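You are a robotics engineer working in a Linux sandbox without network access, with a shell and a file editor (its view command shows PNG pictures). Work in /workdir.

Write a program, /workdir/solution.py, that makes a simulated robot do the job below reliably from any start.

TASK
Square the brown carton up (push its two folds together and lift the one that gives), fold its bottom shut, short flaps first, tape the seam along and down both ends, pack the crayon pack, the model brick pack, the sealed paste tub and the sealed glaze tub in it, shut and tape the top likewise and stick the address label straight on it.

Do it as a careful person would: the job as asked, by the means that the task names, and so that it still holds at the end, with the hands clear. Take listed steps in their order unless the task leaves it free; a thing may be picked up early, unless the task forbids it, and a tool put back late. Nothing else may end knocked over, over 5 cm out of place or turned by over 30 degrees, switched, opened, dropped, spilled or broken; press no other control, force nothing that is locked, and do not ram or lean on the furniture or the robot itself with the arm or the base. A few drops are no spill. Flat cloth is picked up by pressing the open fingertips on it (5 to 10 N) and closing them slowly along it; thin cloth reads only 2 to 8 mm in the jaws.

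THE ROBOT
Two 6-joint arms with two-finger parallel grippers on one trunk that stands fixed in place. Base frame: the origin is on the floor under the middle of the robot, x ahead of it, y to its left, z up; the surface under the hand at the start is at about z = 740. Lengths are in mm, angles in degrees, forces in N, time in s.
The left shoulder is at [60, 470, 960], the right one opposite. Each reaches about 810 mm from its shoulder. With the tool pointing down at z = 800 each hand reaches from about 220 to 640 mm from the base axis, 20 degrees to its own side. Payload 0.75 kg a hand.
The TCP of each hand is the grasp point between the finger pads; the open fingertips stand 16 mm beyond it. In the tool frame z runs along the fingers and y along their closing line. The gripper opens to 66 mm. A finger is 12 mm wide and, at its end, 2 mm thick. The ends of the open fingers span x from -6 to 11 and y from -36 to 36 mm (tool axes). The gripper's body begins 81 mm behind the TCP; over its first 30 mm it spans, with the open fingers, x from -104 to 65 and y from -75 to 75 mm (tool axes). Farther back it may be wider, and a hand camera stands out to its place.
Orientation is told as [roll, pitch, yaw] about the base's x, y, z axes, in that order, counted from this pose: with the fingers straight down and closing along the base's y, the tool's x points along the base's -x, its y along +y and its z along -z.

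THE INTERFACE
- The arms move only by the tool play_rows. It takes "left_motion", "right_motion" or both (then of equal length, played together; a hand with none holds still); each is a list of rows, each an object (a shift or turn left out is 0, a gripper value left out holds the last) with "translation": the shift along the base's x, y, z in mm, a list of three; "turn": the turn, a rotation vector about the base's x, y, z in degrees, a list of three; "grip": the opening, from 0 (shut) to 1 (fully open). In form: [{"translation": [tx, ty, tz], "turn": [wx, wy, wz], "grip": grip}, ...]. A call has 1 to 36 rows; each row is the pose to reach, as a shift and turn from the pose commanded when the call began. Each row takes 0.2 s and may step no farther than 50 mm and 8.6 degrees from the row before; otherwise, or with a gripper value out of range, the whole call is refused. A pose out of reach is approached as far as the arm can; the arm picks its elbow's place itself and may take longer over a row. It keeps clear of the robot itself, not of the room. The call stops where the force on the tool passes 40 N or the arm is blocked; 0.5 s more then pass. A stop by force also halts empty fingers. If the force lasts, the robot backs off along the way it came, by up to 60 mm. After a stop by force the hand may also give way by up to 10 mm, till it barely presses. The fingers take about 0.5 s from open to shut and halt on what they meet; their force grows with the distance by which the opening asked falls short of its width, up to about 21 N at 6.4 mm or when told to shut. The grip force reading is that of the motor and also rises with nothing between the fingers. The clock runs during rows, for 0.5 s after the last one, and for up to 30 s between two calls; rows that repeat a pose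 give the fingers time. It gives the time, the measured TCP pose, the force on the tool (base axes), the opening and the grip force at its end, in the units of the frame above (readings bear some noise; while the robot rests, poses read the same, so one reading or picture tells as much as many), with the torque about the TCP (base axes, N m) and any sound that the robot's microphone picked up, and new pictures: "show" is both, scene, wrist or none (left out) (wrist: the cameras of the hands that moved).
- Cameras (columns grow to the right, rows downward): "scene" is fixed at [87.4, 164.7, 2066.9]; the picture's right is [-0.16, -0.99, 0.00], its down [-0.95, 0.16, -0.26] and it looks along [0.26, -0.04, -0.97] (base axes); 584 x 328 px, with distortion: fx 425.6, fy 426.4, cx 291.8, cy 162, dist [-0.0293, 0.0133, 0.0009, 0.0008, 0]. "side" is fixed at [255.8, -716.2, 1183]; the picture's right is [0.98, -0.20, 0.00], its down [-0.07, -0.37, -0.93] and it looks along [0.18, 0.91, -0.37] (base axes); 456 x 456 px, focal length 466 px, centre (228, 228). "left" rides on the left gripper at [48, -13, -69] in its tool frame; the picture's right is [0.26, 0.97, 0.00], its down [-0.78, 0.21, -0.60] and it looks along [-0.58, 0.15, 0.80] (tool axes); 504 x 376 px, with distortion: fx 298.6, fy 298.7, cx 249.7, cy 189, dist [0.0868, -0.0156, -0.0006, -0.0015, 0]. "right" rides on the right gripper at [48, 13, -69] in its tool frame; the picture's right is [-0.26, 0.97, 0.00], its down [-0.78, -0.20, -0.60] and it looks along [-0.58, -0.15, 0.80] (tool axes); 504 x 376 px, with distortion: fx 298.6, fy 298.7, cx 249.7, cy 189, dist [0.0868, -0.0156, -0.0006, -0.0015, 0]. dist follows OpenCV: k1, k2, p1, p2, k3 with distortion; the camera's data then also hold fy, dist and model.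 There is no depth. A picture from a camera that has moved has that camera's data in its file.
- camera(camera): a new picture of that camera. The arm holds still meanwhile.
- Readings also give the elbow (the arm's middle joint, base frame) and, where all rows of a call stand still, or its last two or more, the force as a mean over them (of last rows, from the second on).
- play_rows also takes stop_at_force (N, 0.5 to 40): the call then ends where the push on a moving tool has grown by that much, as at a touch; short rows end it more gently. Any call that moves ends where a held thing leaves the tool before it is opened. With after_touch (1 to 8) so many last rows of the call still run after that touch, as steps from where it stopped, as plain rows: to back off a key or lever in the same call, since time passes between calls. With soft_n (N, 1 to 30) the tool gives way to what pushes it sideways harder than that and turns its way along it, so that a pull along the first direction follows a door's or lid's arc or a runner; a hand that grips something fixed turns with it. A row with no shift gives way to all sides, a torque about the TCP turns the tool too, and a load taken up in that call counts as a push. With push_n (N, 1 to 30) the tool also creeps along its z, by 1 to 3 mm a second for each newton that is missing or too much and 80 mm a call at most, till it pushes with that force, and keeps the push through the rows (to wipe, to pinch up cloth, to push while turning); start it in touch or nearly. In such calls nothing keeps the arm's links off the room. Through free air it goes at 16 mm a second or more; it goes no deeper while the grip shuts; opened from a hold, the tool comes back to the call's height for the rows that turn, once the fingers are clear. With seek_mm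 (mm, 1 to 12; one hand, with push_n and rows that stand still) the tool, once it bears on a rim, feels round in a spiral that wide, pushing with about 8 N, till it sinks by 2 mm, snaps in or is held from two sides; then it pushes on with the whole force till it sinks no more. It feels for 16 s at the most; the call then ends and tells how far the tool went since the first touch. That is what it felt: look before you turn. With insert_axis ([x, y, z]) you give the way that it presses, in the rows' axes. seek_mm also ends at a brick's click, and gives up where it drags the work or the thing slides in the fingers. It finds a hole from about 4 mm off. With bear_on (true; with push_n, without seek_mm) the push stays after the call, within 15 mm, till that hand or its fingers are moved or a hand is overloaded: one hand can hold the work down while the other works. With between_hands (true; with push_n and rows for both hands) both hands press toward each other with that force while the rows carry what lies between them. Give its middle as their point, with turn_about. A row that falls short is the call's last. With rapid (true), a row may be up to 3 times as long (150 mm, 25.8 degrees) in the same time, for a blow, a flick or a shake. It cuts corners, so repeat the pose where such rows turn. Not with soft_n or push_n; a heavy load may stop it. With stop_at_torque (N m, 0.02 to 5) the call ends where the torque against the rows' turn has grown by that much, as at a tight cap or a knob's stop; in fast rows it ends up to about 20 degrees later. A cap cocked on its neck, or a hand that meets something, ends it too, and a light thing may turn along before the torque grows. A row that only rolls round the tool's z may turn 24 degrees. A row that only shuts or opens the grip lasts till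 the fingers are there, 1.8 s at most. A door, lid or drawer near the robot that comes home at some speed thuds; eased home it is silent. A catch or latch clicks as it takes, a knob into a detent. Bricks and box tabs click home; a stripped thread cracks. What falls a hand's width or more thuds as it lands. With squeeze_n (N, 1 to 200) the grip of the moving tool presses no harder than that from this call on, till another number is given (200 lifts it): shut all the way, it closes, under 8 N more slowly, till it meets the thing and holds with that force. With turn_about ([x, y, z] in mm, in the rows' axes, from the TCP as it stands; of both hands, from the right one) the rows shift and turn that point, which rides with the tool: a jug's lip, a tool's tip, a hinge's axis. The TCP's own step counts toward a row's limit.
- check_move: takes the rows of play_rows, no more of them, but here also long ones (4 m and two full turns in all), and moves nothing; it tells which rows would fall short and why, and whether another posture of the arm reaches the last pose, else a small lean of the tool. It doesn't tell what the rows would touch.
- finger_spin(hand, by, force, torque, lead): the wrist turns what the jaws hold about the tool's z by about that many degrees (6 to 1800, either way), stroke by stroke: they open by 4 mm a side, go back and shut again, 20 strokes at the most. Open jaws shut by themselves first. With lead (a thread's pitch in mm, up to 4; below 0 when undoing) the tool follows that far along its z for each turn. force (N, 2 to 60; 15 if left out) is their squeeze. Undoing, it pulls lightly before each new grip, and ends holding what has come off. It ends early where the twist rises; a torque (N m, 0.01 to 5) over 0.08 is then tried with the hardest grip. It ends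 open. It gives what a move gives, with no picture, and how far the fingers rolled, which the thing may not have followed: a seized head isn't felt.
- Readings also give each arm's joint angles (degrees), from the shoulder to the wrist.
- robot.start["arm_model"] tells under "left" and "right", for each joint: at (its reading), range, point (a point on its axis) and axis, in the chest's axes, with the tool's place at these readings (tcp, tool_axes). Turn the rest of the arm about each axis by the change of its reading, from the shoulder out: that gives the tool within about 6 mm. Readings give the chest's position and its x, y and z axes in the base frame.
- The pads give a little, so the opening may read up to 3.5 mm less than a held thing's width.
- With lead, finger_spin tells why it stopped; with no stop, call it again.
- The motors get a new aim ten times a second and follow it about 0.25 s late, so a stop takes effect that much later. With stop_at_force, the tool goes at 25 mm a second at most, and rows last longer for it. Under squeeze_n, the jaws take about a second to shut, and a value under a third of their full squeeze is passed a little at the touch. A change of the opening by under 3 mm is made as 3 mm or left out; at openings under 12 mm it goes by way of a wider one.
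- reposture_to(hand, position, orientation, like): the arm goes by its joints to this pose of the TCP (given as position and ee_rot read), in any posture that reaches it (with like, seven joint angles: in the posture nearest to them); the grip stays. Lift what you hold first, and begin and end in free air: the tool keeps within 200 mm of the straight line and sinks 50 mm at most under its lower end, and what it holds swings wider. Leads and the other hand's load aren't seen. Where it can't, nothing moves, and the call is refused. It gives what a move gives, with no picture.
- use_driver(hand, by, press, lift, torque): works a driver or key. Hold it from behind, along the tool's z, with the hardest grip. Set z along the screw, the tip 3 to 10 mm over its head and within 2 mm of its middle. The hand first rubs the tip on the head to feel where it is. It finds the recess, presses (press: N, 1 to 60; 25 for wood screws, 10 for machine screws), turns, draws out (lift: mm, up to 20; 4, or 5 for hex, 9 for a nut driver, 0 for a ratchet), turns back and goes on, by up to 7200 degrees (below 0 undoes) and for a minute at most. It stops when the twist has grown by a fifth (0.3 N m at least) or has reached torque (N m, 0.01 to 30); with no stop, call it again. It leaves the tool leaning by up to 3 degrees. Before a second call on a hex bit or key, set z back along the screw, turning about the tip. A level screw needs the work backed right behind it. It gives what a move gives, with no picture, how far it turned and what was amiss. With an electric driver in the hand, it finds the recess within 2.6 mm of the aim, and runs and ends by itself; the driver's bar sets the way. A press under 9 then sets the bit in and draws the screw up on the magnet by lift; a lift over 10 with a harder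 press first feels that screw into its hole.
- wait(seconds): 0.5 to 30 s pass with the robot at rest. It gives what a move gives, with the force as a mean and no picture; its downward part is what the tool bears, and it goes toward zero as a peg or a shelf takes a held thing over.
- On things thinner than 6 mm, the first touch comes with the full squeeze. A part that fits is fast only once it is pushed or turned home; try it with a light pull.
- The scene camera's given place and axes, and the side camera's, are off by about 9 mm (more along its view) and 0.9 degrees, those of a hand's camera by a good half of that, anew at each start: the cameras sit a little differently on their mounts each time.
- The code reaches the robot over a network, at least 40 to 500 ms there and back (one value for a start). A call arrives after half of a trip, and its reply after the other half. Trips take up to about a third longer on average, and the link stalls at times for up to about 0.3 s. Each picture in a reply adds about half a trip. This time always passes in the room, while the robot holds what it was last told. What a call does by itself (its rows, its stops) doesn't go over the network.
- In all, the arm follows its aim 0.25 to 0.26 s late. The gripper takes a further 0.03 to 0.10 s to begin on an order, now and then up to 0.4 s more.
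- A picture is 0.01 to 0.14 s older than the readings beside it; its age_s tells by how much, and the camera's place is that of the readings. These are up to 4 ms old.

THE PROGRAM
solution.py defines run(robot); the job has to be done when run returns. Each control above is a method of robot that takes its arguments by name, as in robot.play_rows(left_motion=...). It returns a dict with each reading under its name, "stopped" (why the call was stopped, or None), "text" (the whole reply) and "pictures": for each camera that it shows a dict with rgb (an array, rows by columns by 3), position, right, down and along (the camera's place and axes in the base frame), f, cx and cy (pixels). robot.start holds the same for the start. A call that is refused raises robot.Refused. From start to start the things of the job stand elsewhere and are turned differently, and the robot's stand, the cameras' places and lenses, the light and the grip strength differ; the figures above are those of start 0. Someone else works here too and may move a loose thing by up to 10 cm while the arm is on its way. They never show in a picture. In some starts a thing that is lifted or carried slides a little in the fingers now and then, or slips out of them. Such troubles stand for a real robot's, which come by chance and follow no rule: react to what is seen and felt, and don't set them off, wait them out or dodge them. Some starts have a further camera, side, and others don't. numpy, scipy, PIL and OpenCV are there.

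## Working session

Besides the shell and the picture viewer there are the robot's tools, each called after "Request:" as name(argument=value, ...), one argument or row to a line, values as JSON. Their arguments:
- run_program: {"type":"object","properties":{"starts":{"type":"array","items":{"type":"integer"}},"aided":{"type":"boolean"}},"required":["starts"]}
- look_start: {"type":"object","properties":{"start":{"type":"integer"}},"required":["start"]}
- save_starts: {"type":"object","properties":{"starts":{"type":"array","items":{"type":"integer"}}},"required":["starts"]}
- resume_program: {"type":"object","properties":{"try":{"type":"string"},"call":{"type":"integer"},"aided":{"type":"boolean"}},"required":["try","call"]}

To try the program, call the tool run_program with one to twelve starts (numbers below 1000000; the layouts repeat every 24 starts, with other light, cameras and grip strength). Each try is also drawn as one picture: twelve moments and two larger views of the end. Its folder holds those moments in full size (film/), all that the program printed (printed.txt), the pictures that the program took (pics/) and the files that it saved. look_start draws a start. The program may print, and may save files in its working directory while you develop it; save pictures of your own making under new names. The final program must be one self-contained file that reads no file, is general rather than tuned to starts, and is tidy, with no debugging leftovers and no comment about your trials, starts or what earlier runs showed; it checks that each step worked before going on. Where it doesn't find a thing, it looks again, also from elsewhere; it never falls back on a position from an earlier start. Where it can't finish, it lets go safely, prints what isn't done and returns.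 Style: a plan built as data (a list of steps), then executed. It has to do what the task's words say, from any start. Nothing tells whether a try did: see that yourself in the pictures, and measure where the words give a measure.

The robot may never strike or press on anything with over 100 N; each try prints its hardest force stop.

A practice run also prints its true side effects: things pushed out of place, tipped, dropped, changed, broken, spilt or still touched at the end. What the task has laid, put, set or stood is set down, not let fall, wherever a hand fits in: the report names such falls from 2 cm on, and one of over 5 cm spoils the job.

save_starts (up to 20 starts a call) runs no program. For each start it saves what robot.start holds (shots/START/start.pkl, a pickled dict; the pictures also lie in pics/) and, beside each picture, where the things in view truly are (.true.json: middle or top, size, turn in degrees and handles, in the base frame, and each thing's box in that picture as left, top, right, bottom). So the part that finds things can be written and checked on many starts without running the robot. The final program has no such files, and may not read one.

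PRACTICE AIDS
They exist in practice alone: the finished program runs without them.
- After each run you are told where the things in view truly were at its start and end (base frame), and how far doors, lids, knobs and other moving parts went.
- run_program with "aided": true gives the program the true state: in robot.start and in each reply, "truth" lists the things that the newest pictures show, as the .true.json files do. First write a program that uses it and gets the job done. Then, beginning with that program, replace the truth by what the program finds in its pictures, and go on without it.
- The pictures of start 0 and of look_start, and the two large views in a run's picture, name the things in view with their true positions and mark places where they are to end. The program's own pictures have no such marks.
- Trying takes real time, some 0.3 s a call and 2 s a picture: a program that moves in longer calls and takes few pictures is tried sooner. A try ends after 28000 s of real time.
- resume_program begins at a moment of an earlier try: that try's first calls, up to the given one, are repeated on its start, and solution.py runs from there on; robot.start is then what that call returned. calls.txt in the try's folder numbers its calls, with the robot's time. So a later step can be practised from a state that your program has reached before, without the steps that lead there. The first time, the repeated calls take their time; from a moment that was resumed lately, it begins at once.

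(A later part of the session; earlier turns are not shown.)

```bash
cd /workdir; cat src/moves.py src/plan.py
```

```text
from world import *

# ---------------------------------------------------------------- the manoeuvres, as lists of moves in the frame of what they work on


class Move:
    """Poses, forces and openings for the left and the right hand; None leaves one as it is."""

    def __init__(self, poses, push=(None, None), gaps=(None, None), **how):
        self.poses, self.push, self.gaps, self.how = poses, push, gaps, how


def one(side, pose, push=None, gap=None, **how):
    return Move(*[(None, value) if side > 0 else (value, None) for value in (pose, push, gap)], **how)


def both(pose, push=None, gap=None, right=None, **how):
    """The left hand's move, and the same turned half round for the right hand."""
    return Move((pose, Pose(R=rz(180)) @ (right or pose)), (push, None if push is None else rz(180) @ push), (gap, gap), **how)


def each(left, right):
    """The left hand's part of some moves, together with the right hand's part of others."""
    return [Move((a.poses[0], b.poses[1]), (a.push[0], b.push[1]), a.gaps, **a.how) for a, b in zip(left, right)]


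def cos(angle):
    return np.cos(np.radians(angle))


def stride(first, last, most):
    return np.linspace(first, last, int(abs(last - first) / most) + 2)[1:]


LEFT, RIGHT, NONE, TOP, SQUARE = -1, 1, np.zeros(3), HEIGHT / 2, Carton(Pose())


def on_flap(wall, angle, out, reach):
    return SQUARE.flap(wall, 'top', angle)([0, out, reach])


def into_flap(wall, angle):
    return -SQUARE.flap(wall, 'top', angle).R[:, 1]


def finger_at(place, R, toward, gap, x=2.8):
    """The pose that brings the end of one finger, the one on the side toward, to this place."""
    return tip_at(place, R, x, np.sign(R[:, 1] @ toward) * gap / 2)


def press_flat(height, force=0.0, **how):
    """Frame: on the table under the flat carton's middle, x toward its top flaps."""
    hands = [tip_at([-35, y, z + height], tilt(bearing, 12), 7.7) for y, z, bearing in ((125, 9, -45), (-125, 12.4, 45))]
    return Move(hands, (-force * Z,) * 2, (50, 50), **how)


def crack_moves():
    """Frame: on the table under the middle of the lying front wall. One hand pins that wall's flap, the other lifts the fold."""
    def pin(inward, z, lean=38):
        return finger_at([inward - 126.6, -25, z], tilt(-10, lean, 90), -Z, 5.6)

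    def fold(opening, inward, under):
        return finger_at(A([-100, -110, BOARD]) + rx(-opening) @ [0, inward - 146.6, -under], tilt(65, 40, 90), -Z, 71.6)

    crack = [Move((pin(-8, 90), fold(2, -12, 3.3) + 90 * Z), gaps=(0, 66)),
             Move((pin(-8, 20), fold(2, -12, 3.3) + 15 * Z)),
             Move((pin(-8, 5), fold(2, -10, 7)), speed=25, settle=True),
             one(LEFT, pin(3, 4.5), speed=15), one(LEFT, pin(3, -5), speed=15),
             one(RIGHT, fold(2, 12, 7.5), speed=15)]
    crack += [one(RIGHT, fold(a, 15, 7.5), speed=25) for a in (6, 12, 20, 30)]
    widen = [one(LEFT, pin(3, -5, 46))] + [one(RIGHT, fold(a, 20, 5)) for a in (*range(40, 111, 10), *range(100, 29, -10))]
    leave = [Move((pin(3, 7, 46), fold(30, -15, 12))), Move((pin(-40, 70, 40), fold(30, -30, 12) + [-30, 0, 90]))]
    return crack, widen, leave


def pinch(flap, lean, roll):
    return flap @ Pose([0, 0, FLAP - 15], ry(180 + lean) @ rz(roll))


def hook_moves(carton):
    """World frame. Takes the lying carton by its upper bottom flap, rocking it up on the far ends of its flaps."""
    pivot, axis = Pose(carton.flap('front', 'top')([0, BOARD / 2, FLAP])), carton.pose.R[:, 0]
    grips = {a: pivot @ Pose(R=turn(axis * a)) @ pivot.inv() @ pinch(carton.flap('back', 'bottom'), 33, 0) for a in range(0, 29, 7)}
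    path = [Pose(grip.p, grips[28].R) + 15 * (1 - a / 28) * Z for a, grip in grips.items()]
    moves = [one(RIGHT, path[0] @ Pose([0, 0, -50]), gap=60), one(RIGHT, path[0], speed=50)]
    return moves + [one(RIGHT, pose, gap=gap) for pose, gap in zip(path[1:], (52, 44, 36, 30))] + [one(RIGHT, path[-1], gap=0, hold=4)]


def shear_moves(opening, held):
    """Frame: the middle of the hanging carton, which stays there; held is the right hand's pose on the far wall."""
    def hands(angle, out):
        carton = Carton(Pose(), angle)
        push = tip_at(carton.flap('left', 'top', 3)([0, out, 30]), tilt(180 + .8 * max(0, 70 - angle), 30, 180))
        return push, carton.wall('front') @ held

    start = [Move((hands(opening, 35)[0], None), gaps=(0, None)), Move((hands(opening, 12)[0], None))]
    push = [Move(hands(angle, 4)) for angle in stride(opening, 30, 12)]
    back = [Move(hands(angle, 4 if angle < 90 else 12)) for angle in stride(30, 90, 12)]
    return start + push, back + [Move((hands(90, 45)[0] + 30 * Z, None))]


def carry_moves(carton, goal, wall, lean, roll):
    """World frame."""
    start, end = (pinch(c.flap(wall, 'top'), lean, roll) for c in (carton, carton.at(goal)))
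    take = [one(RIGHT, start @ Pose([0, 0, -45]), gap=30), one(RIGHT, start, speed=50, settle=True), one(RIGHT, start, gap=0, hold=4)]
    bring = [one(RIGHT, start + 3 * Z), one(RIGHT, end + 3 * Z, speed=50), one(RIGHT, end, settle=True)]
    return take + bring + [one(RIGHT, end, gap=30, hold=3), one(RIGHT, end @ Pose([0, 0, -55]))]


def short_moves(start=0.0):
    def at(angle, out=4):
        return tip_at(on_flap('left', angle, out, 60 if angle < 80 else 52), tilt(180, 22, 180))

    moves = [both(at(start, 30), gap=60), both(at(start, 14), settle=True)]
    moves += [both(at(a), 7 * into_flap('left', a), speed=50) for a in stride(start + 5, 115, 20)]
    return moves + [both(at(70), NONE, speed=50), both(at(45, 8)), both(at(40, 8) + 25 * Z)]


def crease_moves():
    """Each hand straddles an end wall and squeezes its flap flat against it, so that the flap stays down afterwards."""
    def at(depth, gap, out=1, **how):
        hands = [finger_at(on_flap('left', 0, BOARD / 2 + out, -depth), tilt(180, 24, roll), X, gap) for roll in (-90, 90)]
        return both(hands[0], None, gap, hands[1], **how)

    squeeze = [at(37, gap, speed=30, hold=2) for gap in (50, 40, 30, 22, 17)] + [at(37, 17, hold=18)]
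    return [at(-60, 60), at(-20, 60, 4, settle=True), at(36, 60, speed=30)] + squeeze + [at(37, 60, 3, hold=2), at(-70, 60, 3)]


def on_long_flap(angle, out, reach):
    return tip_at(on_flap('back', angle, out, reach) + (7 - 20 * abs(cos(angle)) ** 2.5) * X, tilt(180, 38 + 8 * cos(angle), -25 * cos(angle)))


def long_moves(start=0.0):
    moves = [both(on_long_flap(start, 24, 72), gap=0), both(on_long_flap(start, 18, 70), settle=True)]
    moves += [both(on_long_flap(a, 9 * cos(a) + 1, 62 - a / 8), 7 * into_flap('back', a), speed=40) for a in stride(start, 90, 15)]
    return moves + [both(on_long_flap(92, 1, 50), -11 * Z, hold=20)]


def seam_moves():
    """While the right hand keeps the far flap down, the left one lets go and comes back astride the seam."""
    def astride(angle):
        return finger_at(on_flap('back', angle, BOARD / 2, 42) + 72 * X, tilt(180, 25), Y, 69, 7.7)

    off = [tip_at(on_flap('back', a, 6, 58) + 5 * X, tilt(180, 38)) for a in (65, 40, 20)]
    let_go = [one(LEFT, pose, NONE, speed=50) for pose in off + [off[-1] + [50, 10, 35]]]
    hold = [one(LEFT, astride(25) + 25 * Z, gap=66), one(LEFT, astride(25) + 4 * Z, settle=True)]
    hold += [one(LEFT, astride(a), -3 * k * Z, speed=30) for k, a in enumerate((45, 60, 75, 90), 1)] + [one(LEFT, astride(90), -24 * Z, hold=1)]
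    leave = [one(RIGHT, Pose(R=rz(180)) @ on_long_flap(92, 1, 50) + [-40, 0, 40], NONE)]
    return let_go, hold + leave, [one(LEFT, astride(90) + [10, 0, 40], NONE, speed=40)]


def corner_moves():
    """The left hand holds the carton down beside the gun's lane."""
    def at(z, back=0):
        return tip_at([55, -56, TOP + z], tilt(139, 62), 7.7) @ Pose([0, 0, -back])

    hold = [one(LEFT, at(25, 70), gap=0), one(LEFT, at(12), settle=True), one(LEFT, at(0), -14 * Z, speed=20), one(LEFT, at(0), -26 * Z, hold=1)]
    return hold, [one(LEFT, at(25, 60), NONE, speed=40)]


GUN_GRIP = tip_at([-184.5, 33.5, -24.5], ry(9) @ DOWN @ rz(180))
HANGING_GRIP = Pose(GUN_GRIP.p, ry(-7) @ GUN_GRIP.R)
GUN_BALLS = A([(0, 0, z, 14) for z in (-18, 0, 18)] + [(-14, 22, z, 9) for z in (-20, 0, 20)] + [(-45, 12, 0, 30)]
              + [(*point, 32) for point in ring(30, 0, ROLL, 6)] + [(a, 33.5, 0, 19) for a in (-180, -215, -250, -280)], float)
END, DROP = LENGTH / 2 + 12, -46


def roll(grip, along, z, lean, push=None, steer=0, **how):
    """The roller's middle to a place on the seam's line, with the handle leaning ahead by lean."""
    gun = Pose([along, 0, TOP + z], rx(steer) @ ry(lean) @ np.column_stack([-Z, -X, Y]))
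    return one(RIGHT, gun @ grip, push, **how)


def tape_moves(grip):
    """Its stages: near the first end, up that and to the middle of the top, on and down the second end, and away."""
    near = [roll(grip, -175, 30, -45), roll(grip, -160, 18, -55, settle=True), roll(grip, -END - 14, DROP, -55, settle=True)]
    first = [roll(grip, -END, DROP, -55, force * X, speed=15, hold=2) for force in (0, 3, 5, 7)]
    first += [roll(grip, -END, z, lean, 7 * X, speed=20) for z, lean in ((-37, -57), (-27, -60), (-16, -63), (-6, -66), (2, -68))]
    first += [roll(grip, -LENGTH / 2 - 12 * cos(a), 12 * cos(90 - a), lean, push, speed=15)
              for a, lean, push in ((30, -62, 7 * X), (60, -45, 5 * X), (90, -25, 3 * X - 5 * Z))]
    first += [roll(grip, along, 12, lean, 2 * X - 12 * Z, speed=25) for along, lean in ((-100, -15), (-80, -10), (-50, -3), (-20, 0))]
    second = [roll(grip, along, 12, lean, X - force * Z, speed=25) for along, lean, force in ((20, 8, 12), (60, 15, 12), (90, 28, 11), (108, 34, 7))]
    second += [roll(grip, END, 9, 38, X - 3 * Z, speed=15), roll(grip, END + 8, -1, 48, NONE, speed=20), roll(grip, END + 6, -8, 78, settle=True)]
    second += [roll(grip, END, -8, 78, -force * X, speed=15, hold=1) for force in (3, 7)]
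    second += [roll(grip, END, z, lean, -7 * X, steer, speed=20, spin=12) for z, lean, steer in ((-20, 78, 2), (-34, 77, 4), (DROP, 76, 6))]
    cut = [roll(grip, END + 2, DROP, lean, -3 * X, max(0, lean - 50) / 4, speed=20, spin=10) for lean in (60, 50, 44, 38, 32, 26)]
    away = [roll(grip, END + 25, DROP + 5, 30, NONE, speed=30), roll(grip, END + 25, 30, 30), roll(grip, 0, 80, 0)]
    return near, first, second, cut, away


def tumble_moves(carton, goal, hold):
    """World frame. Both hands clamp the end walls at hold and give the carton a quarter turn about its long axis."""
    up = unit((carton.pose.R[2] + goal.R[2]) * [0, 1, 1])

    def clamp(pose, out=0, force=0, **how):
        hands = []
        for end in (1, -1):
            R = axes(-end * X * cos(9) - up * cos(81), np.cross(up, X))
            hands.append(pose @ tip_at([end * (LENGTH / 2 + out), *hold], R @ rz(180 * (R[:, 0] @ up > 0)), 7.7))
        return Move(hands, (-force * pose.R[:, 0], force * pose.R[:, 0]), (50, 50), **how)

    middle = Pose([0, *hold])
    poses = [(carton.pose @ middle).toward(goal @ middle, share) @ middle.inv() for share in np.linspace(0, 1, 7)]
    poses = [pose + max(0, TABLE + 11 - carton.at(pose).corners[:, 2].min()) * Z for pose in poses]
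    moves = [clamp(carton.pose, 25), clamp(carton.pose, 3, settle=True), clamp(carton.pose, 0, 7, speed=20)]
    return moves + [clamp(pose, 0, 7) for pose in poses] + [clamp(goal + -Z, 0, 7, speed=25), clamp(goal, 25, speed=30)]


def spread_moves(start, peak):
    def at(angle, inward=0, reach=62):
        return tip_at(on_flap('back', angle, -4.5 - inward, reach) + 15 * X, tilt(180, 30))

    moves = [both(at(start, 12, 100), gap=0), both(at(start, 12), settle=True)]
    moves += [both(at(a), -6 * into_flap('back', a), speed=40) for a in np.linspace(start, peak, 9)[1:]]
    eased = at(max(peak, -65), 14) if peak < -65 else at(start, 12)
    return moves + [both(at(peak), hold=15), both(eased, NONE, speed=40), both(eased + 80 * Z)]


def raise_moves(start, peak):
    def at(angle, out=0, up=0):
        R = tilt(180, 30)
        return finger_at(on_flap('back', angle, BOARD / 2, FLAP) + [20 + max(angle, 0) / 4, out, up] + 12 * R[:, 2], R, Y, 44)

    moves = [both(at(start, 9, 45), gap=44), both(at(start, 9), settle=True), both(at(start), speed=20)]
    moves += [both(at(a), -6 * Y, speed=40) for a in np.linspace(start, peak, 8)[1:]]
    return moves + [both(at(peak - 35), NONE, speed=40), both(at(peak - 35, 0, 50))]


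def peel_moves():
    """Frame: the label's middle on its feeder, x toward the feeder's back."""
    def at(inward, z=0, tip=75):
        return tip_at([inward - 57, 0, z], tilt(0, tip, 90))

    reach = [one(LEFT, at(-40, 5), gap=30), one(LEFT, at(-8), settle=True), one(LEFT, at(17), speed=25, settle=True), one(LEFT, at(17), gap=0, hold=4)]
    return reach, [one(LEFT, at(0, 6), speed=15), one(LEFT, at(-30, 15), speed=20), one(LEFT, at(-100, 60), speed=40), one(LEFT, at(-100, 150, 65), speed=40)]


LABEL_BALLS = A([(x, y, z, 12) for x in (-26, 2, 30) for y, z in ((0, 30), (5, 60), (14, 90), (22, 105))], float)
LABEL_SIDE = 34


def label_moves():
    """The left hand lays the label along the near flap; the right one pins its free end, then presses it on all over."""
    def laying(along, z):
        return tip_at([along, LABEL_SIDE, TOP + z], tilt(180, 65, 90))

    def dab(along, z, push=None, **how):
        return one(RIGHT, tip_at([along, LABEL_SIDE, TOP + z], tilt(0, 22), 7.7), push, **how)

    lay = [one(LEFT, laying(18, 110)), one(LEFT, laying(18, 85), settle=True)]
    lay += [one(LEFT, laying(*at), speed=25) for at in ((18, 62), (26, 45), (36, 25), (40, 10), (40, 4))]
    pin = [dab(-42, 50, gap=40), dab(-42, 10, settle=True), dab(-42, 0, speed=15), dab(-42, 0, -8 * Z, hold=2)]
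    pin += [one(LEFT, laying(40, 7), gap=8, hold=3), one(LEFT, laying(62, 8), speed=15), one(LEFT, laying(110, 12), speed=30), one(LEFT, laying(170, 60))]
    press = [dab(-42, 12, NONE, speed=30)]
    for along in (-21, 0, 22, 46):
        press += [dab(along, 8), dab(along, 0, -8 * Z, speed=15, hold=2), dab(along, 12, NONE, speed=30)]
    return lay, pin, press + [dab(20, 80)]
from job import *

# ---------------------------------------------------------------- the plan


def shut_and_tape(end):
    return [(f'fold the short {end} flaps', [('stand_long_flaps',), ('bring_to_work',), ('stand_long_flaps',), ('fold_short_flaps',)]),
            (f'shut and tape the {end}', [('fold_long_flaps',), ('fetch_gun',), ('tape',), ('put_gun_back',), ('check_tape',)])]


PLAN = [('get ready', [('calibrate',), ('survey',)]),
        ('square the carton up', [('line_up',), ('open_up',), ('square_up',)]),
        *shut_and_tape('bottom'),
        ('turn the carton over', [('turn_over',), ('spread_long_flaps',)]),
        *[(f'pack the {name}', [('pack', name)]) for name in ITEMS],
        ('check the packing', [('check_packing',)]),
        *shut_and_tape('top'),
        ('stick the label on', [('peel_label',), ('stick_label',)]),
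        ('clear the hands', [('park',)])]
```

```bash
cd /workdir; cat src/eyes.py src/find.py
```

```text
from moves import *

# ---------------------------------------------------------------- getting about, looking, and learning the arms' errors

ARM_SPREAD = A([1, 1, 1, 3, 3, 3, 6, 6, 6, .4, .4])
MOUNT_SPREAD = A([.6, .5, .6, .25, .25, .25])
ROOM = {'table': Block(Pose([600, 0, TABLE - 100]), [1600, 2000, 200]),
        'bench': Block(Pose([-120, 0, 735]), [600, 2000, 200]),
        'trunk': Block(Pose([-200, 0, 1000]), [440, 600, 800]),
        'leaflet': Block(Pose([790, -75, 850], ry(36)), [150, 750, 380]),
        'left side': Block(Pose([700, 700, 1000]), [1000, 200, 800]),
        'right side': Block(Pose([600, -740, TABLE]), [800, 400, 110])}


def flat_carton(x, y, yaw):
    return Carton(Pose([x, y, TABLE + 5.9], rz(yaw) @ np.column_stack([Y, Z, X])), 2.0)


def offset_of(pose, other):
    """The nudge that takes other to pose."""
    shift, twist = pose.p - other.p, turn_of(pose.R @ other.R.T)
    return A([shift[0], shift[1], twist[2], shift[2], twist[0], twist[1]])


def follow(arm, path, near, closely):
    track = [arm.ik(path[0], near)]
    for a, b in zip(path, path[1:]):
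        count = int(max(A(a.apart(b)) / [15, 4])) + 1 if closely else 1
        for k in range(count):
            track.append(arm.ik(a.toward(b, (k + 1) / count) if closely else b, track[-1]))
    return A(track)


def postures(arm, path, closely=True):
    """The joint angles along a path, for each way of bending the wrist that can follow it."""
    try:
        q = arm.ik(path[0])
        tracks = [follow(arm, path, near, closely) for near in (q, A([*q[:3], wrap(q[3] + 180), -q[4], wrap(q[5] + 180)]))]
    except Unreachable:
        return []
    return [t for t in tracks if min(map(room, t)) > 1 and np.abs(np.diff(t, axis=0)).max(initial=0) < (40 if closely else 100)]


def gaze(arm, at, bearing, rise, distance, roll=0):
    """The hand's pose that shows a place clear of the fingers, from that bearing and angle of rise."""
    ray = -rz(bearing) @ ry(-rise) @ X
    camera = axes(ray, rz(bearing) @ ry(-rise) @ Z) @ rz(roll) @ rx(-10)
    return Pose(at - ray * distance, camera) @ arm.mount.inv()


class Eyes(Rig):
    def __init__(self, robot):
        super().__init__(robot)
        self.things = {'all on the table': [Block(Pose([600, 0, TABLE]), [800, 1200, 160])]}
        self.room, self.places = dict(ROOM), {}
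        self.carton = None
        self.scene_error = Pose()

    def other(self, arm):
        return self.L if arm is self.R else self.R

    def idle(self):
        return [arm for arm in self.arms if not arm.holds and not arm.force.any()]

    def obstacles(self, without=None):
        return list(self.room.values()) + [block for name, blocks in self.things.items() if name != without for block in blocks]

    def space(self, arm, gap=None, extra=()):
        other = self.other(arm)
        blocks = self.obstacles() + list(extra) + list(self.carton.blocks().values() if self.carton and arm.holds != 'carton' else [])
        return Space(arm, blocks, balls(other, other.goal, other.gap), gap)

    def travel(self, arm, path, gap=None, extra=()):
        """Through free air to the first pose of a path, in a posture that can follow the rest."""
        tracks = postures(arm, path if isinstance(path, list) else [path])
        if not tracks:
            raise Unreachable(f'the {arm.name} arm cannot reach')
        best = max(tracks, key=lambda t: min(20, *map(room, t)) - np.abs(t[0] - arm.goal).sum() / 100)
        self.go(arm, best[0], gap, extra)

    def go(self, arm, q, gap=None, extra=()):
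        other = self.other(arm)
        if self.space(arm, gap).distances(q)[-1] < 12 and other in self.idle():
            self.park(other)
        way = self.space(arm, gap, extra).route(arm.goal, q)
        if gap is not None and abs(gap - arm.gap) > 1.5:
            self.grip({arm: gap})
        for via in way:
            self.swing({arm: via})
        self.sync(arm, q)

    def park(self, *arms):
        for arm in arms or self.idle():
            place = tip_at([290, -430 * arm.side, 1030], tilt(0, 10))
            if arm.target.apart(place)[0] > 60:
                self.travel(arm, place)

    def look(self, arm, at, bearing=None, rise=60, distance=330, margin=35, extra=()):
        """A picture of a place from the reachable spot nearest to the one asked for."""
        bearing = bearing_of(arm.shoulder - at) if bearing is None else bearing
        space = self.space(arm, None if arm.holds else 66, extra)
        changes = np.random.default_rng(2).normal(size=(900, 4)) * np.linspace(0, 1, 900)[:, None] ** .7
        for change in sorted(changes, key=np.linalg.norm):
            b, r, d, roll = A([bearing, rise, distance, 0]) + change * [25, 12, 45, 50]
            found = [t[0] for t in postures(arm, [gaze(arm, at, b, min(r, 100), d, roll)]) if room(t[0]) > 8 and abs(t[0, 4]) > 8]
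            found = [q for q in found if space.clearance(q) > margin]
            if found:
                self.go(arm, min(found, key=lambda q: np.abs(q - arm.goal).sum()), None if arm.holds else 66, extra)
                return self.view(arm)
        raise Unreachable(f'no place for the {arm.name} hand to look from')

    def picture(self, camera):
        reply = self.robot.camera(camera=camera)
        if 'left_position' in reply:
            self.read(reply)
        return reply['pictures'][camera]

    def view(self, arm):
        other, picture = self.other(arm), self.picture(arm.name)
        view = View(picture, arm.pose @ arm.mount)
        for side in (-1, 1):
            view.hide_hull(arm.pose(finger_corners(arm.gap, side)))
        view.hide_balls(*balls(other, other.q, other.gap, load=False))
        return view

    def overview(self):
        picture = self.picture('scene')
        view = View(picture, Pose(picture['position'], np.column_stack([picture[k] for k in ('right', 'down', 'along')])) @ self.scene_error)
        for arm in self.arms:
            view.hide_balls(*balls(arm, arm.q, arm.gap, load=False))
        return view

    def spot_flat_carton(self, view):
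        """Where a card-coloured rectangle of its size fits best on the table."""
        grid = np.stack(np.meshgrid(np.arange(80, 900, 5.), np.arange(-600, 500, 5.), [TABLE + 12], indexing='ij'), -1)[:, :, 0]
        level = ((view.sample(view.tinted('card'), view.project(grid)) * 2. - 1) * view.shows(grid)).astype(np.float32)
        found = []
        for yaw in range(-60, 61, 4):
            within = (np.abs(np.stack(np.meshgrid(*[np.arange(-260, 261, 5.)] * 2, indexing='ij'), -1) @ rz(yaw)[:2, :2]) - [126, 184]).max(-1)
            score = cv2.filter2D(level, -1, np.float32(2 * (within < 0) - 1.) * (within < 20), borderType=cv2.BORDER_CONSTANT)
            found.append((score.max(), *grid.reshape(-1, 3)[score.argmax(), :2], yaw))
        score, *place = max(found)
        return flat_carton(*place) if score > 1800 else None

    def find_flat_carton(self):
        looks = [self.overview] + [lambda arm=arm, y=y: self.look(arm, A([430, y, TABLE]), rise=75, distance=480, margin=70)
                                   for arm, y in ((self.R, -100), (self.L, 50), (self.R, -250))]
        for look in looks:
            carton = self.spot_flat_carton(look())
            if carton:
                return carton
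        raise Failed('the flat carton is not in sight')

    def telling_postures(self, arm, carton, count):
        """Postures to see the carton from, chosen so that together they tell most about the joints' errors."""
        space, chance, choices = self.space(arm, 66), np.random.default_rng(3), []
        for _ in range(3000):
            pose = gaze(arm, carton.pose.p, *chance.uniform([-180, 42, 330, -180], [180, 90, 450, 180]))
            for q in (t[0] for t in postures(arm, [pose])):
                if len(choices) < 70 and room(q) > 14 and abs(q[4]) > 15 and space.clearance(q) > 75:
                    held = pose.inv() @ carton.pose
                    rates = A([offset_of(arm.fk(q, arm.error + e) @ held, carton.pose) for e in np.diag(ARM_SPREAD * .01)]) * 100
                    choices.append((q, rates / [.6, .6, .15, .6, .2, .2]))
        known, chosen = np.eye(11), []
        for _ in range(min(count, len(choices))):
            q, rates = choices.pop(int(np.argmax([np.linalg.slogdet(known + r @ r.T)[1] for _, r in choices])))
            known += rates @ rates.T
            chosen.append(q)
        order = [arm.goal]
        while chosen:
            order.append(chosen.pop(int(np.argmin([np.abs(q - order[-1]).sum() for q in chosen]))))
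        return order[1:]

    def calibrate(self):
        """Learns each arm's joint and base errors from pictures of the flat carton."""
        for arm in self.arms:
            self.sync(arm, arm.q)
        self.park()
        self.grip({arm: 66 for arm in self.arms})
        carton, sightings, mounts = self.find_flat_carton(), [], {}
        for arm in (self.R, self.L):
            seen = []
            for q in self.telling_postures(arm, carton, 9):
                self.go(arm, q)
                picture = self.picture(arm.name)
                seen.append((arm.q, picture, *find_mount(picture, arm.mount, arm.gap)))
            good = [mount.p for _, _, mount, fit in seen if fit.share > .6]
            if len(good) < 3:
                raise Failed('the fingers do not show clearly')
            mounts[arm] = arm.mount = Pose(np.median(good, 0), arm.mount.R)
            self.park(arm)
            for q, picture, _, _ in seen:
                tool = arm.fk(q)
                view = View(picture, tool @ arm.mount)
                for side in (-1, 1):
                    view.hide_hull(tool(finger_corners(66, side)))
                fits = [Fit([(view.edges('card'), True)], lambda x: carton.at(nudged(carton.pose, x)).shape(), A([26, 26, 5, 12, 3, 3]) * k) for k in (1, .4, 1.8)]
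                fit = max(fits, key=lambda f: f.found - .4 * f.shown)
                if fit.share > .6 and fit.found > 90:
                    doubt = 9 * np.linalg.inv(fit.sureness + np.diag(fit.spread ** -2)) + np.diag([.35, .35, .06, .35, .06, .06]) ** 2
                    sightings.append((arm, q, view.pose.inv() @ nudged(carton.pose, fit.x), np.linalg.cholesky(np.linalg.inv(doubt))))
        self.carton = self.adjust(carton, sightings, mounts)
        self.scene_error = self.camera_error(self.overview(), [7, 7, 12, .8, .8, .8])

    def camera_error(self, view, spread):
        """How the camera has to be shifted and turned for the carton to show where it is known to be."""
        def carton(x):
            return self.carton.at(view.pose @ Pose(x[:3], turn(x[3:])).inv() @ view.pose.inv() @ self.carton.pose)

        fit = Fit([(view.edges('card'), True)], lambda x: carton(x).shape(), spread)
        return Pose(fit.x[:3], turn(fit.x[3:])) if fit.share > .4 else Pose()

    def adjust(self, carton, sightings, mounts):
        """Sets the errors at which all sightings agree on one place of the carton, and gives the carton there."""
        share = {self.L: slice(3, 20), self.R: slice(20, 37)}
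        spread = np.r_[100, 100, 30, ARM_SPREAD, MOUNT_SPREAD, ARM_SPREAD, MOUNT_SPREAD]

        def mount(arm, x):
            e = x[share[arm]]
            return Pose(mounts[arm].p + e[11:14], turn(e[14:]) @ mounts[arm].R)

        def misfits(x):
            lying = nudged(carton.pose, x[:3])
            return A([offset_of(arm.fk(q, x[share[arm]][:11]) @ mount(arm, x) @ seen, lying) @ weight for arm, q, seen, weight in sightings])

        while min(sum(s[0] is arm for s in sightings) for arm in self.arms) >= 6:
            x = least_squares(lambda x: np.r_[misfits(x).ravel(), x / spread], np.zeros(37), x_scale=spread).x
            misfit = np.sqrt((misfits(x) ** 2).mean(1))
            self.note('calibration misfits', misfit)
            if misfit.max() < 2.2:
                for arm in self.arms:
                    arm.error, arm.mount = x[share[arm]][:11], mount(arm, x)
                return carton.at(nudged(carton.pose, x[:3]))
            del sightings[misfit.argmax()]
        raise Failed('the pictures of the flat carton do not agree')
from eyes import *

# ---------------------------------------------------------------- finding the things

SEARCH = [A([x, y, TABLE]) for y in (-380, 280, -50) for x in (400, 620)] + [A([450, y, TABLE]) for y in (-560, 480)]


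class Finder(Eyes):
    def nearer(self, place):
        return min(self.idle(), key=lambda arm: np.linalg.norm(arm.shoulder - place) + 100 * arm.side)

    def know(self, name, pose):
        self.places[name], self.things[name] = pose, THINGS[name].blocks(pose)

    def glimpse(self, name):
        """Rough poses of a thing: where it was, where the scene camera sees it, and what the hands find."""
        if name in self.places:
            yield self.places[name]
        self.park()
        for spot in [None] + SEARCH:
            view = self.overview() if spot is None else self.look(self.nearer(spot), spot, rise=75, distance=420, margin=60)
            pose, score = THINGS[name].spot(view)
            if score > .35:
                yield pose

    def find(self, name):
        """Its pose, from two close pictures that agree."""
        body = THINGS[name]
        for pose in self.glimpse(name):
            views = []
            for rise, aside in ((78, 0), (50, 25), (65, -30), (80, 0)):
                middle = pose(body.middle)
                arm = self.nearer(middle)
                view = self.look(arm, middle, bearing_of(arm.shoulder - middle) + aside, rise, 220 + body.size[0])
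                seen, score = body.spot(view, pose.p, 170)
                if score < .38:
                    break
                seen, fit = body.fit([view], seen, [5, 5, 4])
                if fit.share < .35:
                    continue
                views = views + [view] if np.linalg.norm(seen.p - pose.p) < 14 else [view]
                pose = seen
                self.know(name, pose)
                if len(views) == 2:
                    if name in ITEMS and body.fit(views, pose, [5, 5, 3, 6])[0].p[2] < body.level - 5:
                        pose = pose + (TABLE - TRAY) * Z
                    self.know(name, body.fit(views, pose, [4, 4, 2])[0])
                    return self.places[name]
        raise Failed(f'the {name} is not to be found')

    def confirm(self, name, arm):
        """A last picture from just short of a thing: its pose as this hand sees it."""
        pose, fit = THINGS[name].fit([self.view(arm)], self.places[name], [3, 3, 2])
        if fit.share < .3 or fit.found < 12 or pose.apart(self.places[name])[0] > 8:
            raise Failed(f'the {name} is no longer where it was')
        return pose

    def survey(self):
        """Learns where the things stand that the arms have to keep clear of."""
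        self.park()
        view = self.overview()
        for name, body in THINGS.items():
            pose, score = body.spot(view)
            if score > .45 and name != 'tape gun':
                self.know(name, body.fit([view], pose, [4, 4, 4])[0])
            else:
                self.find(name)
        frame = Pose([0, 0, TABLE], self.places['crayon pack'].R)
        corners = frame.inv()(np.vstack([self.things[name][0].corners for name in ITEMS]))[:, :2]
        self.things['tray'] = [Block(frame @ Pose([*(corners.max(0) + corners.min(0)) / 2, 4]), [*np.ptp(corners, axis=0) + 22, 8])]
        self.things.pop('all on the table', None)
        self.push_leaflet_back()

    def push_leaflet_back(self):
        """The leaflet stands behind all the things."""
        points, leaflet = np.vstack([block.rim() for blocks in self.things.values() for block in blocks] + [self.carton.corners]), ROOM['leaflet']
        while leaflet.distance(points) < 10:
            leaflet = Block(leaflet.pose + 5 * X, leaflet.size)
        self.room['leaflet'] = leaflet

    def fit_carton(self, views, guess, spread, opening=0.0, anchor=None, flaps=(), give=0.0):
        """spread: how far its pose may be off; opening and give: how far its opening and the named upper flaps may be."""
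        def carton(x):
            pose, x = nudged(guess.pose, x[:len(spread)]), x[len(spread):]
            turned = {**guess.flaps, **{(wall, 'top'): guess.flaps[wall, 'top'] + a for wall, a in zip(flaps, x[1:])}}
            found = Carton(pose, guess.opening, turned)
            return found.opened(guess.opening + x[0], anchor) if anchor else Carton(pose, guess.opening + x[0], turned)

        fit = Fit([(view.edges('card'), True) for view in views], lambda x: carton(x).shape(guess), [*spread, opening + .01] + [give] * len(flaps))
        return carton(fit.x), fit

    def scan_flap(self, views, carton, wall):
        """The angle of an upper flap, of all that it can have, at which the carton's edges show best."""
        def worth(angle):
            trial = carton.at(carton.pose)
            trial.set([wall], angle)
            found, shown = support([(view.edges('card'), True) for view in views], *trial.shape(), 2)
            return found - .35 * shown - abs(angle - expected) * .05

        expected = carton.flaps[wall, 'top']
        return max([expected, *np.arange(-98, 91 if wall in LONG else 100, 4.)], key=worth)

    def carton_views(self, aside):
        middle = self.carton.hull.pose.p
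        views = [self.look(arm, middle, bearing_of(arm.shoulder - middle) + aside * arm.side, 52, 410) for arm in self.idle()]
        return views + [self.overview()]

    def see_carton(self, flaps=(), spread=(10, 10, 4), opening=2.0, anchor=None):
        """Brings what is known of the carton up to date, the angles of the named upper flaps included."""
        for aside in (0, 30, -25):
            views = self.carton_views(aside)
            for wide in (1, 5):
                carton, _ = self.fit_carton(views, self.carton, A(spread) * np.where(np.arange(len(spread)) < 3, wide, 1), opening, anchor, flaps, 5)
                for wall in flaps:
                    carton.set([wall], self.scan_flap(views, carton, wall))
                carton, fit = self.fit_carton(views, carton, A(spread) / 3, opening / 2, anchor, flaps, 3)
                if self.judge(carton, fit):
                    moved = self.carton.pose.apart(carton.pose)[0]
                    self.carton = carton
                    if moved < 50:
                        return carton
                    break
        raise Failed('the carton does not show as expected')

    def judge(self, carton, fit):
        return fit.share > .4 and fit.found > 120

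    def gun_grip(self, guess):
        """The right hand's pose on the gun: it may have drooped about the closing line and slid along the pads."""
        def grip(x):
            return Pose(guess.p + [x[1], x[3], x[2]], ry(x[0]) @ guess.R)

        view, hand = self.view(self.L), self.R.pose
        view.pose = view.pose @ self.camera_error(view, [1, 1, 1, .6, .6, .4])
        _, fit = GUN_HEAD.fit([view], None, [4, 4, 1.5, 1], lambda _, x: hand @ grip(x).inv())
        return grip(fit.x), fit

    def tape_cover(self, view, stations):
        """For each station, a frame on the carton's skin with y across the seam: whether tape lies there, or None where it doesn't show."""
        across = np.r_[-8, 0, 8, -62, -52, 52, 62]
        redness = cv2.GaussianBlur(np.log((view.rgb[..., 0] + 6.) / (view.rgb[..., 2] + 6.)), (0, 0), 1)
        for station in stations:
            points = station(across[:, None] * Y)
            shown, values = view.shows(points), view.sample(redness, view.project(points))
            plain = shown[:3].all() and shown[3:].any() and unit(view.pose.p - station.p) @ station.R[:, 2] > .25
            yield values[:3].min() - np.median(values[3:][shown[3:]]) if plain else None
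```

```bash
cd /workdir; cat src/job.py
```

```text
from find import *

# ---------------------------------------------------------------- the steps of the job

NEAR_EDGE, FAR_EDGE = 330, 612
STANDING, UPRIGHT = TABLE + 50.6 + FLAP, TABLE + TOP
SPOTS = {'crayon pack': (8, [(-22, -15)]), 'model brick pack': (21, [(26, -30), (-20, -30)]),
         'paste tub': (26, [(-14, 42)]), 'glaze tub': (25, [(31, -5)])}


def upright(x, y, bearing, z):
    return Pose([x, y, z], rz(bearing))


def lying(frame, opening):
    """The carton with its front wall on the table at frame."""
    carton = Carton(frame @ Pose(R=np.column_stack([Y, Z, X])), opening)
    return carton.at(carton.pose + (frame([0, 0, BOARD]) - carton.wall('front').p))


def under(carton):
    return Pose([*carton.wall('front').p[:2], TABLE], rz(bearing_of(carton.pose.R[:, 2])))


def on_side(pose):
    return Pose([pose.p[0], pose.p[1] + 20, TABLE + WIDTH / 2], rz(bearing_of(pose.R[:, 0]) - 9) @ rx(90))


def gun_in_hand(grip):
    """Its balls, its load and its roller, in the tool's axes."""
    gun = grip.inv()
    return np.column_stack([gun(GUN_BALLS[:, :3]), GUN_BALLS[:, 3]]), (.3, gun([-110, 35, 0])), gun.p


def choose(first, spread, margins, enough=12, count=260):
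    """The place near first whose least margin is greatest; margins yields them for a place."""
    best = (-np.inf, None)
    for change in np.random.default_rng(4).normal(size=(count, len(first))) * np.linspace(0, 1.3, count)[:, None] ** .6:
        least, cost = enough, np.linalg.norm(change)
        for margin in margins(*(first + change * spread)) if enough - cost > best[0] else [-np.inf]:
            least = min(least, margin)
            if least - cost <= best[0]:
                break
        else:
            best = (least - cost, first + change * spread, least)
    return best[1:]


class Job(Finder):
    def paths(self, frame, moves):
        paths = {arm: [(frame @ m.poses[k], m.gaps[k]) for m in moves if m.poses[k]] for k, arm in enumerate(self.arms)}
        return {arm: ([pose for pose, _ in paths[arm]], paths[arm][0][1]) for arm in (self.R, self.L) if paths[arm]}

    def approach(self, frame, moves, extra=()):
        for arm, (path, gap) in self.paths(frame, moves).items():
            if moves[0].poses[self.arms.index(arm)]:
                self.travel(arm, path, gap, extra)

    def perform(self, frame, moves):
        for move in moves:
            how = dict({'speed': 60}, **move.how)
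            settle = how.pop('settle', False)
            paths = {arm: frame @ pose for arm, pose in zip(self.arms, move.poses) if pose}
            self.move(paths, forces={arm: frame.R @ f for arm, f in zip(self.arms, move.push) if f is not None},
                      grips={arm: gap for arm, gap in zip(self.arms, move.gaps) if gap is not None}, **how)
            if settle:
                self.settle(*paths)

    def do(self, frame, moves, extra=()):
        self.approach(frame, moves, extra)
        self.perform(frame, moves[1:])

    def pause(self, seconds):
        self.read(self.robot.wait(seconds=seconds))

    def ease(self, frame, moves, carried=None, without=None):
        """How well the arms can make these moves: the least room of the joints (degrees) or clearance (2 mm)."""
        least = np.inf
        blocks = self.obstacles(without)
        for arm, (path, _) in self.paths(frame, moves).items():
            tracks = postures(arm, path, False)
            if not tracks:
                return -50
            track = max(tracks, key=lambda t: min(map(room, t)))
            own, arm.carried = arm.carried, arm.carried if carried is None else A(carried).reshape(-1, 4)
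            space = Space(arm, blocks)
            bends = track[:, 4] * np.sign(track[0, 4])
            least = min(least, *map(room, track), bends.min(), *(space.clearance(q, False) / 2 + 2 for q in track), track[:, 2].min() - (58 if without else 20))
            arm.carried = own
        return least

    def leeway(self, *cartons):
        """How far they keep from the other things, on the same scale."""
        points = np.vstack([block.rim() for blocks in self.things.values() for block in blocks])
        return min(block.distance(points) for carton in cartons for block in carton.blocks().values()) / 2 + 2

    # ---- squaring up

    def line_up(self):
        """Drags the flat carton to where both hands can work on it."""
        def margins(x, y, yaw):
            frame = Pose([x, y, TABLE], rz(yaw))
            yield frame([-126.6, -25, 0])[0] - NEAR_EDGE + 6
            yield farthest - lying(frame, 2).corners[:, 0].max() + 12
            yield self.leeway(lying(frame, 2), lying(frame, 110))
            yield self.ease(frame, sum(crack_moves(), []))
            yield self.ease(Pose(), hook_moves(lying(frame, 55)))

        farthest = max(FAR_EDGE, self.carton.corners[:, 0].max())
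        for attempt in range(4):
            now = under(self.see_carton(spread=(5, 5, 2), opening=1, anchor='front'))
            (x, y, yaw), least = choose(A([max(now.p[0], 472), now.p[1], 0]), [12, 12, 4], margins, 10)
            if min(margins(*now.p[:2], bearing_of(now.R[:, 0]))) > least - 2 - attempt:
                return
            start, goal = (frame @ Pose([0, -75, 0]) for frame in (now, Pose([x, y, TABLE], rz(yaw))))
            self.do(start, [press_flat(50), press_flat(6, settle=True), press_flat(0, speed=20), press_flat(0, 8)])
            for share in (.25, .5, .75, 1):
                self.perform(start.toward(goal, share), [press_flat(0, 8, speed=40, spin=12)])
            self.perform(goal, [press_flat(6, speed=30), press_flat(50)])
            self.carton = self.carton.at(goal @ start.inv() @ self.carton.pose)
        raise Failed('the flat carton does not get to a good place')

    def open_up(self):
        frame = under(self.carton)
        crack, widen, leave = crack_moves()
        self.do(frame, crack)
        flat = self.carton
        self.carton = max((self.fit_carton([self.overview(), self.view(self.R)], flat.opened(a, 'front'), [5, 8, 3], 5, 'front') for a in (4, 26)),
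                          key=lambda pair: pair[1].found - .3 * pair[1].shown)[0]
        self.perform(frame, widen + leave)
        self.carton = self.carton.opened(55, 'front')
        if self.see_carton(opening=10, anchor='front').opening < 40:
            raise Failed('the carton has not opened')

    def square_up(self):
        """Stands it bottom up, and shears it beyond square until it stays square."""
        R, carton = self.R, self.carton
        self.do(Pose(), hook_moves(carton))
        held = pinch(carton.flap('back', 'bottom'), 33, 0).inv() @ carton.pose
        carton = carton.at(R.target @ held).turned_over()
        held = R.target.inv() @ carton.pose
        points = held(carton.pose.inv()(carton.hull.rim(45)))
        R.take('carton', np.column_stack([points, [4] * len(points)]))
        wall = carton.wall('front').inv() @ R.target

        def margins(x, y):
            frame = upright(x, y, 90, STANDING + 10)
            yield self.leeway(Carton(frame, carton.opening), Carton(frame, 45))
            yield self.ease(frame, sum(shear_moves(carton.opening, wall), []), ())
            yield x - NEAR_EDGE - 70

        frame = upright(*choose(A([420, -65]), [15, 25], margins)[0], 90, STANDING + 10)
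        self.move({R: R.target + 40 * Z})
        self.go(R, R.ik((frame + 45 * Z) @ held.inv(), A([0, 0, 0, R.goal[3], 60, R.goal[5]])))
        R.take('carton')
        self.carton = carton.at(R.pose @ held)
        carton = self.see_carton(spread=(8, 8, 4, 8, 3, 3), opening=6, anchor='front')
        wall = carton.wall('front').inv() @ R.target
        self.move({R: Carton(frame, carton.opening).wall('front') @ wall}, speed=40)
        for _ in range(3):
            self.carton = Carton(frame, self.carton.opening)
            push, back = shear_moves(self.carton.opening, wall)
            self.do(frame, push)
            self.pause(12)
            self.perform(frame, back)
            self.carton = Carton(frame)
            carton = self.see_carton(spread=(6, 6, 3, 5, 2, 2), opening=5, anchor='front')
            if carton.opening < 94:
                break
        self.move({R: upright(*frame.p[:2], 90, STANDING) @ carton.pose.inv() @ R.target}, speed=30)
        R.take(None)
        self.grip({R: 30})
        self.move({R: R.target @ Pose([0, 0, -60])})
        self.carton = Carton(upright(*frame.p[:2], 90, STANDING))
        if abs(self.see_carton(opening=4).opening - 90) > 5:
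            raise Failed('the carton is not square')

    # ---- shutting and taping the end that is up

    def work_margins(self, x, y, bearing):
        frame = upright(x, y, bearing, self.carton.pose.p[2])
        yield self.leeway(self.carton.at(frame)) - 4
        yield self.ease(frame, short_moves()) + 3
        yield self.ease(frame, sum(tape_moves(HANGING_GRIP), []), gun_in_hand(HANGING_GRIP)[0], 'tape gun')
        yield self.ease(frame, long_moves() + sum(seam_moves(), [])) + 3
        yield self.ease(frame, crease_moves())
        yield self.ease(frame, sum(corner_moves(), []))
        if frame.p[2] > UPRIGHT + 20:
            yield self.ease(Pose(), tumble_moves(self.carton.at(frame), on_side(frame), (35, 0)))

    def carry(self, goal):
        """Takes the open carton by a long flap and sets it at goal."""
        ways = [carry_moves(self.carton, goal, *grip) for grip in (('front', 30, 180), ('back', -30, 0))]
        self.do(Pose(), max(ways, key=lambda moves: min(20, self.ease(Pose(), moves))))
        self.carton = self.carton.at(goal)

    def bring_to_work(self):
        place, least = choose(A([412, -127, 114.5]), [12, 16, 3], self.work_margins, 8)
        for attempt in range(4):
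            pose = self.carton.pose
            if min(self.work_margins(*pose.p[:2], bearing_of(pose.R[:, 0]))) > least - 2 - attempt:
                return
            self.carry(upright(*place, pose.p[2]))
            self.see_carton(LONG)
        raise Failed('the carton does not get to a good place')

    def stand_long_flaps(self):
        """Gets them upright or a little outward, clear of the short ones' way."""
        peaks = A([25.0, 25.0])
        for _ in range(5):
            angles = self.carton.angles(LONG)[::-1]
            if angles.max() > 3:
                self.do(self.carton.pose, each(*(spread_moves(a, min(a - 8, -30)) for a in angles)))
                self.carton.set(LONG, -12)
            elif angles.min() < -28:
                self.do(self.carton.pose, each(*(raise_moves(a, peak if a < -20 else a + 20) for a, peak in zip(angles, peaks))))
                self.carton.set(LONG, -15)
                peaks += 8
            else:
                return
            self.see_carton(LONG)
        raise Failed('the long flaps do not stand up')

    def fold_short_flaps(self):
        for _ in range(4):
            angles = self.carton.angles(SHORT)
            if angles.min() > 85:
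                return
            if angles.min() < 48:
                self.do(self.carton.pose, short_moves(max(0, angles.min() - 10)))
                self.carton.set(SHORT, 68)
            else:
                self.do(self.carton.pose, crease_moves())
                self.carton.set(SHORT, 93)
            self.see_carton(WALLS)
        raise Failed('the short flaps do not stay down')

    def fold_long_flaps(self):
        """It ends with the left hand holding both down."""
        carton = self.carton
        self.do(carton.pose, long_moves(carton.angles(LONG).min() - 2))
        let_go, hold, _ = seam_moves()
        self.perform(carton.pose, let_go)
        carton.set(['front'], 90)
        carton.set(['back'], 45)
        carton = self.see_carton(['back'], (8, 8, 3))
        self.do(carton.pose, hold)
        carton.set(WALLS, 90)
        if self.see_carton(LONG, (6, 6, 3)).angles(LONG).min() < 82:
            raise Failed('the long flaps do not stay down')
        self.carton.set(LONG, 90)

    def fetch_gun(self):
        R = self.R
        gun = self.find('tape gun')
        twists = [Pose(GUN_GRIP.p, rz(a)) @ Pose(-GUN_GRIP.p) for a in (0, 3, -3, 6, -6, 9, -9)]
        twist = max(twists, key=lambda t: min(4, self.ease(gun @ t, [one(RIGHT, GUN_GRIP + k * Z) for k in (90, 0)])))
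        self.travel(R, [gun @ twist @ GUN_GRIP + k * Z for k in (75, 0)], 56)
        self.settle(R)
        self.places['tape gun'] = self.confirm('tape gun', R) @ twist
        hand = self.places['tape gun'] @ GUN_GRIP
        self.move({R: hand + 12 * Z}, speed=60)
        self.settle(R)
        self.move({R: hand}, speed=25)
        self.grip({R: 0}, hold=5)
        if not 15 < R.gap < 24:
            raise Failed('the hand has missed the handle')
        del self.things['tape gun']
        self.hold_gun(HANGING_GRIP)
        self.move({R: hand + 90 * Z}, speed=60)

    def hold_gun(self, grip):
        self.grip_on_gun = grip
        self.R.take('tape gun', *gun_in_hand(grip))

    def measure_gun(self):
        grip, fit = self.gun_grip(self.grip_on_gun)
        if fit.share < .3:
            raise Failed('the gun does not show in the hand')
        self.hold_gun(grip)
        return tape_moves(grip)

    def tape(self):
        frame = self.carton.pose
        stages = tape_moves(self.grip_on_gun)
        self.approach(frame, sum(stages, []))
        self.perform(frame, self.measure_gun()[0][1:2])
        near, first, second, cut, away = self.measure_gun()
        self.perform(frame, near[2:] + first)
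        hold, leave = corner_moves()
        self.perform(frame, seam_moves()[2])
        self.do(frame, hold)
        self.perform(frame, second)
        for move in cut:
            self.perform(frame, [move])
            if 'snap' in self.sounds:
                break
        self.perform(frame, away[:1] + leave)
        self.park(self.L)
        self.perform(frame, away[1:])

    def put_gun_back(self):
        R, pose = self.R, self.places['tape gun']
        hand = pose @ self.grip_on_gun
        self.travel(R, [hand + 80 * Z, hand])
        self.move({R: hand + 25 * Z}, speed=50)
        self.move({R: hand}, speed=20)
        R.take(None)
        self.grip({R: 50})
        self.move({R: hand + 110 * Z})
        self.know('tape gun', pose)

    def check_tape(self):
        frame = self.see_carton().pose
        stations = [frame @ Pose([along, 0, TOP]) for along in range(-104, 105, 16)]
        stations += [frame @ Pose([end * LENGTH / 2, 0, TOP - down], ry(end * 90)) for end in (-1, 1) for down in (12, 22, 32)]
        covers = []
        for aside in (0, 25, -25):
            for arm in self.arms:
                end = frame([-arm.side * LENGTH / 2, 0, TOP - 10])
                covers.append(list(self.tape_cover(self.look(arm, end, bearing_of(end - frame.p) + aside, 45, 260), stations)))
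            best = [max((c for c in column if c is not None), default=None) for column in zip(*covers)]
            self.note('tape', [None if b is None else round(b, 2) for b in best])
            if None not in best:
                break
        if any(cover is not None and cover < .25 for cover in best):
            raise Failed('the tape does not cover the seam and both ends')

    # ---- turning over and packing

    def turn_over(self):
        if self.carton.pose.R[2, 2] > .5:
            half = on_side(self.carton.pose)
            self.do(Pose(), tumble_moves(self.carton, half, (35, 0)))
            self.carton = self.carton.at(half)
            self.see_carton()

        def margins(x, y, bearing):
            goal = upright(x, y, bearing, UPRIGHT) @ Pose(R=rx(180))
            yield self.leeway(self.carton.at(goal))
            yield self.ease(Pose(), tumble_moves(self.carton, goal, (35, -40)))
            yield self.ease(upright(x, y, bearing, UPRIGHT), spread_moves(0, -115) + [one(LEFT, tip_at([-22, -25, -35], DOWN @ rz(90)))]) + 2

        goal = upright(*choose(A([375, -8, 95]), [8, 10, 3], margins)[0], UPRIGHT) @ Pose(R=rx(180))
        self.do(Pose(), tumble_moves(self.carton, goal, (35, -40)))
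        self.carton = self.carton.at(goal).turned_over()
        self.see_carton(WALLS)

    def spread_long_flaps(self):
        for _ in range(3):
            angles = self.carton.angles(LONG)[::-1]
            if angles.max() < -52:
                return
            self.do(self.carton.pose, each(*(spread_moves(a, -115) for a in angles)))
            self.carton.set(LONG, -66)
            self.see_carton(LONG)
        raise Failed('the long flaps do not stay spread')

    def plan_packing(self, name, foot):
        """The grip that gives most room both for taking the thing and for putting it in: its pose on the foot, and both ends' frames."""
        (length, width, _), (height, spots) = THINGS[name].size, SPOTS[name]
        floor, space, found = self.carton.pose @ Pose([0, 0, 7.3 - TOP]), self.space(self.L, width + 10), []

        def worth(path):
            return max([min(*map(room, t), *(space.clearance(q, False) for q in t)) for t in postures(self.L, path, False)], default=-99)

        for pitch in (-18, -9, 0, 9, 18):
            for along in (-15, 0, 15) if length > width else (0,):
                grip = tip_at([along, 0, height + abs(pitch) * .08], ry(pitch) @ DOWN)
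                picks = [foot @ Pose(R=rz(yaw)) for yaw in range(0, 360, 180 if length > width else 30)]
                puts = [[floor @ Pose([*spot, 0], rz(yaw)) for spot in spots] for yaw in ((90, 270) if length > width else (75, 90, 105, 255, 270, 285))]
                pick = max(((min(worth([p @ grip + 60 * Z, p @ grip]), space.clearance_of(p @ grip, 66) + 12), p) for p in picks), key=lambda x: x[0])
                put = max(((worth([p[0] @ grip + 120 * Z] + [k @ grip for k in p] + [p[-1] @ grip + 120 * Z]), p) for p in puts), key=lambda x: x[0])
                found.append((min(pick[0], put[0], 20) - abs(along) * .05 - abs(pitch) * .02, grip, pick[1], put[1]))
        worth, *plan = max(found, key=lambda x: x[0])
        if worth < -3:
            raise Failed(f'there is no room to pack the {name}')
        return plan

    def pack(self, name):
        L, (length, width, height) = self.L, THINGS[name].size
        pose = self.find(name)
        blocks = self.things.pop(name)
        grip, foot, spots = self.plan_packing(name, pose + -height / 2 * Z)
        self.travel(L, [foot @ grip + 55 * Z, foot @ grip], 66, blocks)
        self.settle(L)
        foot = self.confirm(name, L) @ pose.inv() @ foot
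        self.move({L: foot @ grip + (height - grip([2.8, 0, 16])[2] + 5) * Z})
        self.settle(L)
        self.move({L: foot @ grip}, speed=40)
        self.grip({L: 0}, hold=5)
        middles = grip.inv()([[x, 0, height / 2] for x in np.linspace(width - length, length - width, 3) / 2])
        L.take(name, np.column_stack([middles, [np.hypot(width, height) / 2] * 3]))
        self.move({L: foot @ grip + 70 * Z}, speed=60)
        path = [spot @ grip for spot in spots]
        self.check_hold(L, width)
        self.travel(L, [path[0] + 135 * Z] + path)
        self.check_hold(L, width)
        self.move({L: path[0] + 30 * Z}, speed=60)
        self.settle(L)
        self.move({L: [pose + 3 * Z for pose in path] + path[-1:]}, speed=30)
        L.take(None)
        self.grip({L: width + 8})
        self.move({L: path[-1] + 135 * Z}, speed=60)

    def check_hold(self, arm, width):
        if not width - 6 < arm.gap < width + 3:
            raise Failed(f'the {arm.holds} is not in the hand')

    def check_packing(self):
        carton = self.see_carton(LONG)
        self.look(self.L, carton.pose.p, rise=88, distance=300)

    # ---- the label

    def peel_label(self):
        reach, pull = peel_moves()
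        frame = self.find('label')
        self.approach(frame, reach + pull)
        self.settle(self.L)
        frame = self.confirm('label', self.L)
        self.perform(frame, reach[1:] + pull)
        self.L.take('label', LABEL_BALLS)
        self.view(self.L)

    def stick_label(self):
        frame = self.see_carton().pose
        lay, pin, press = label_moves()
        self.do(frame, lay)
        self.L.take(None)
        self.do(frame, pin)
        self.park(self.L)
        self.perform(frame, press)
        self.look(self.R, frame([0, LABEL_SIDE, TOP]), rise=75, distance=280)
```

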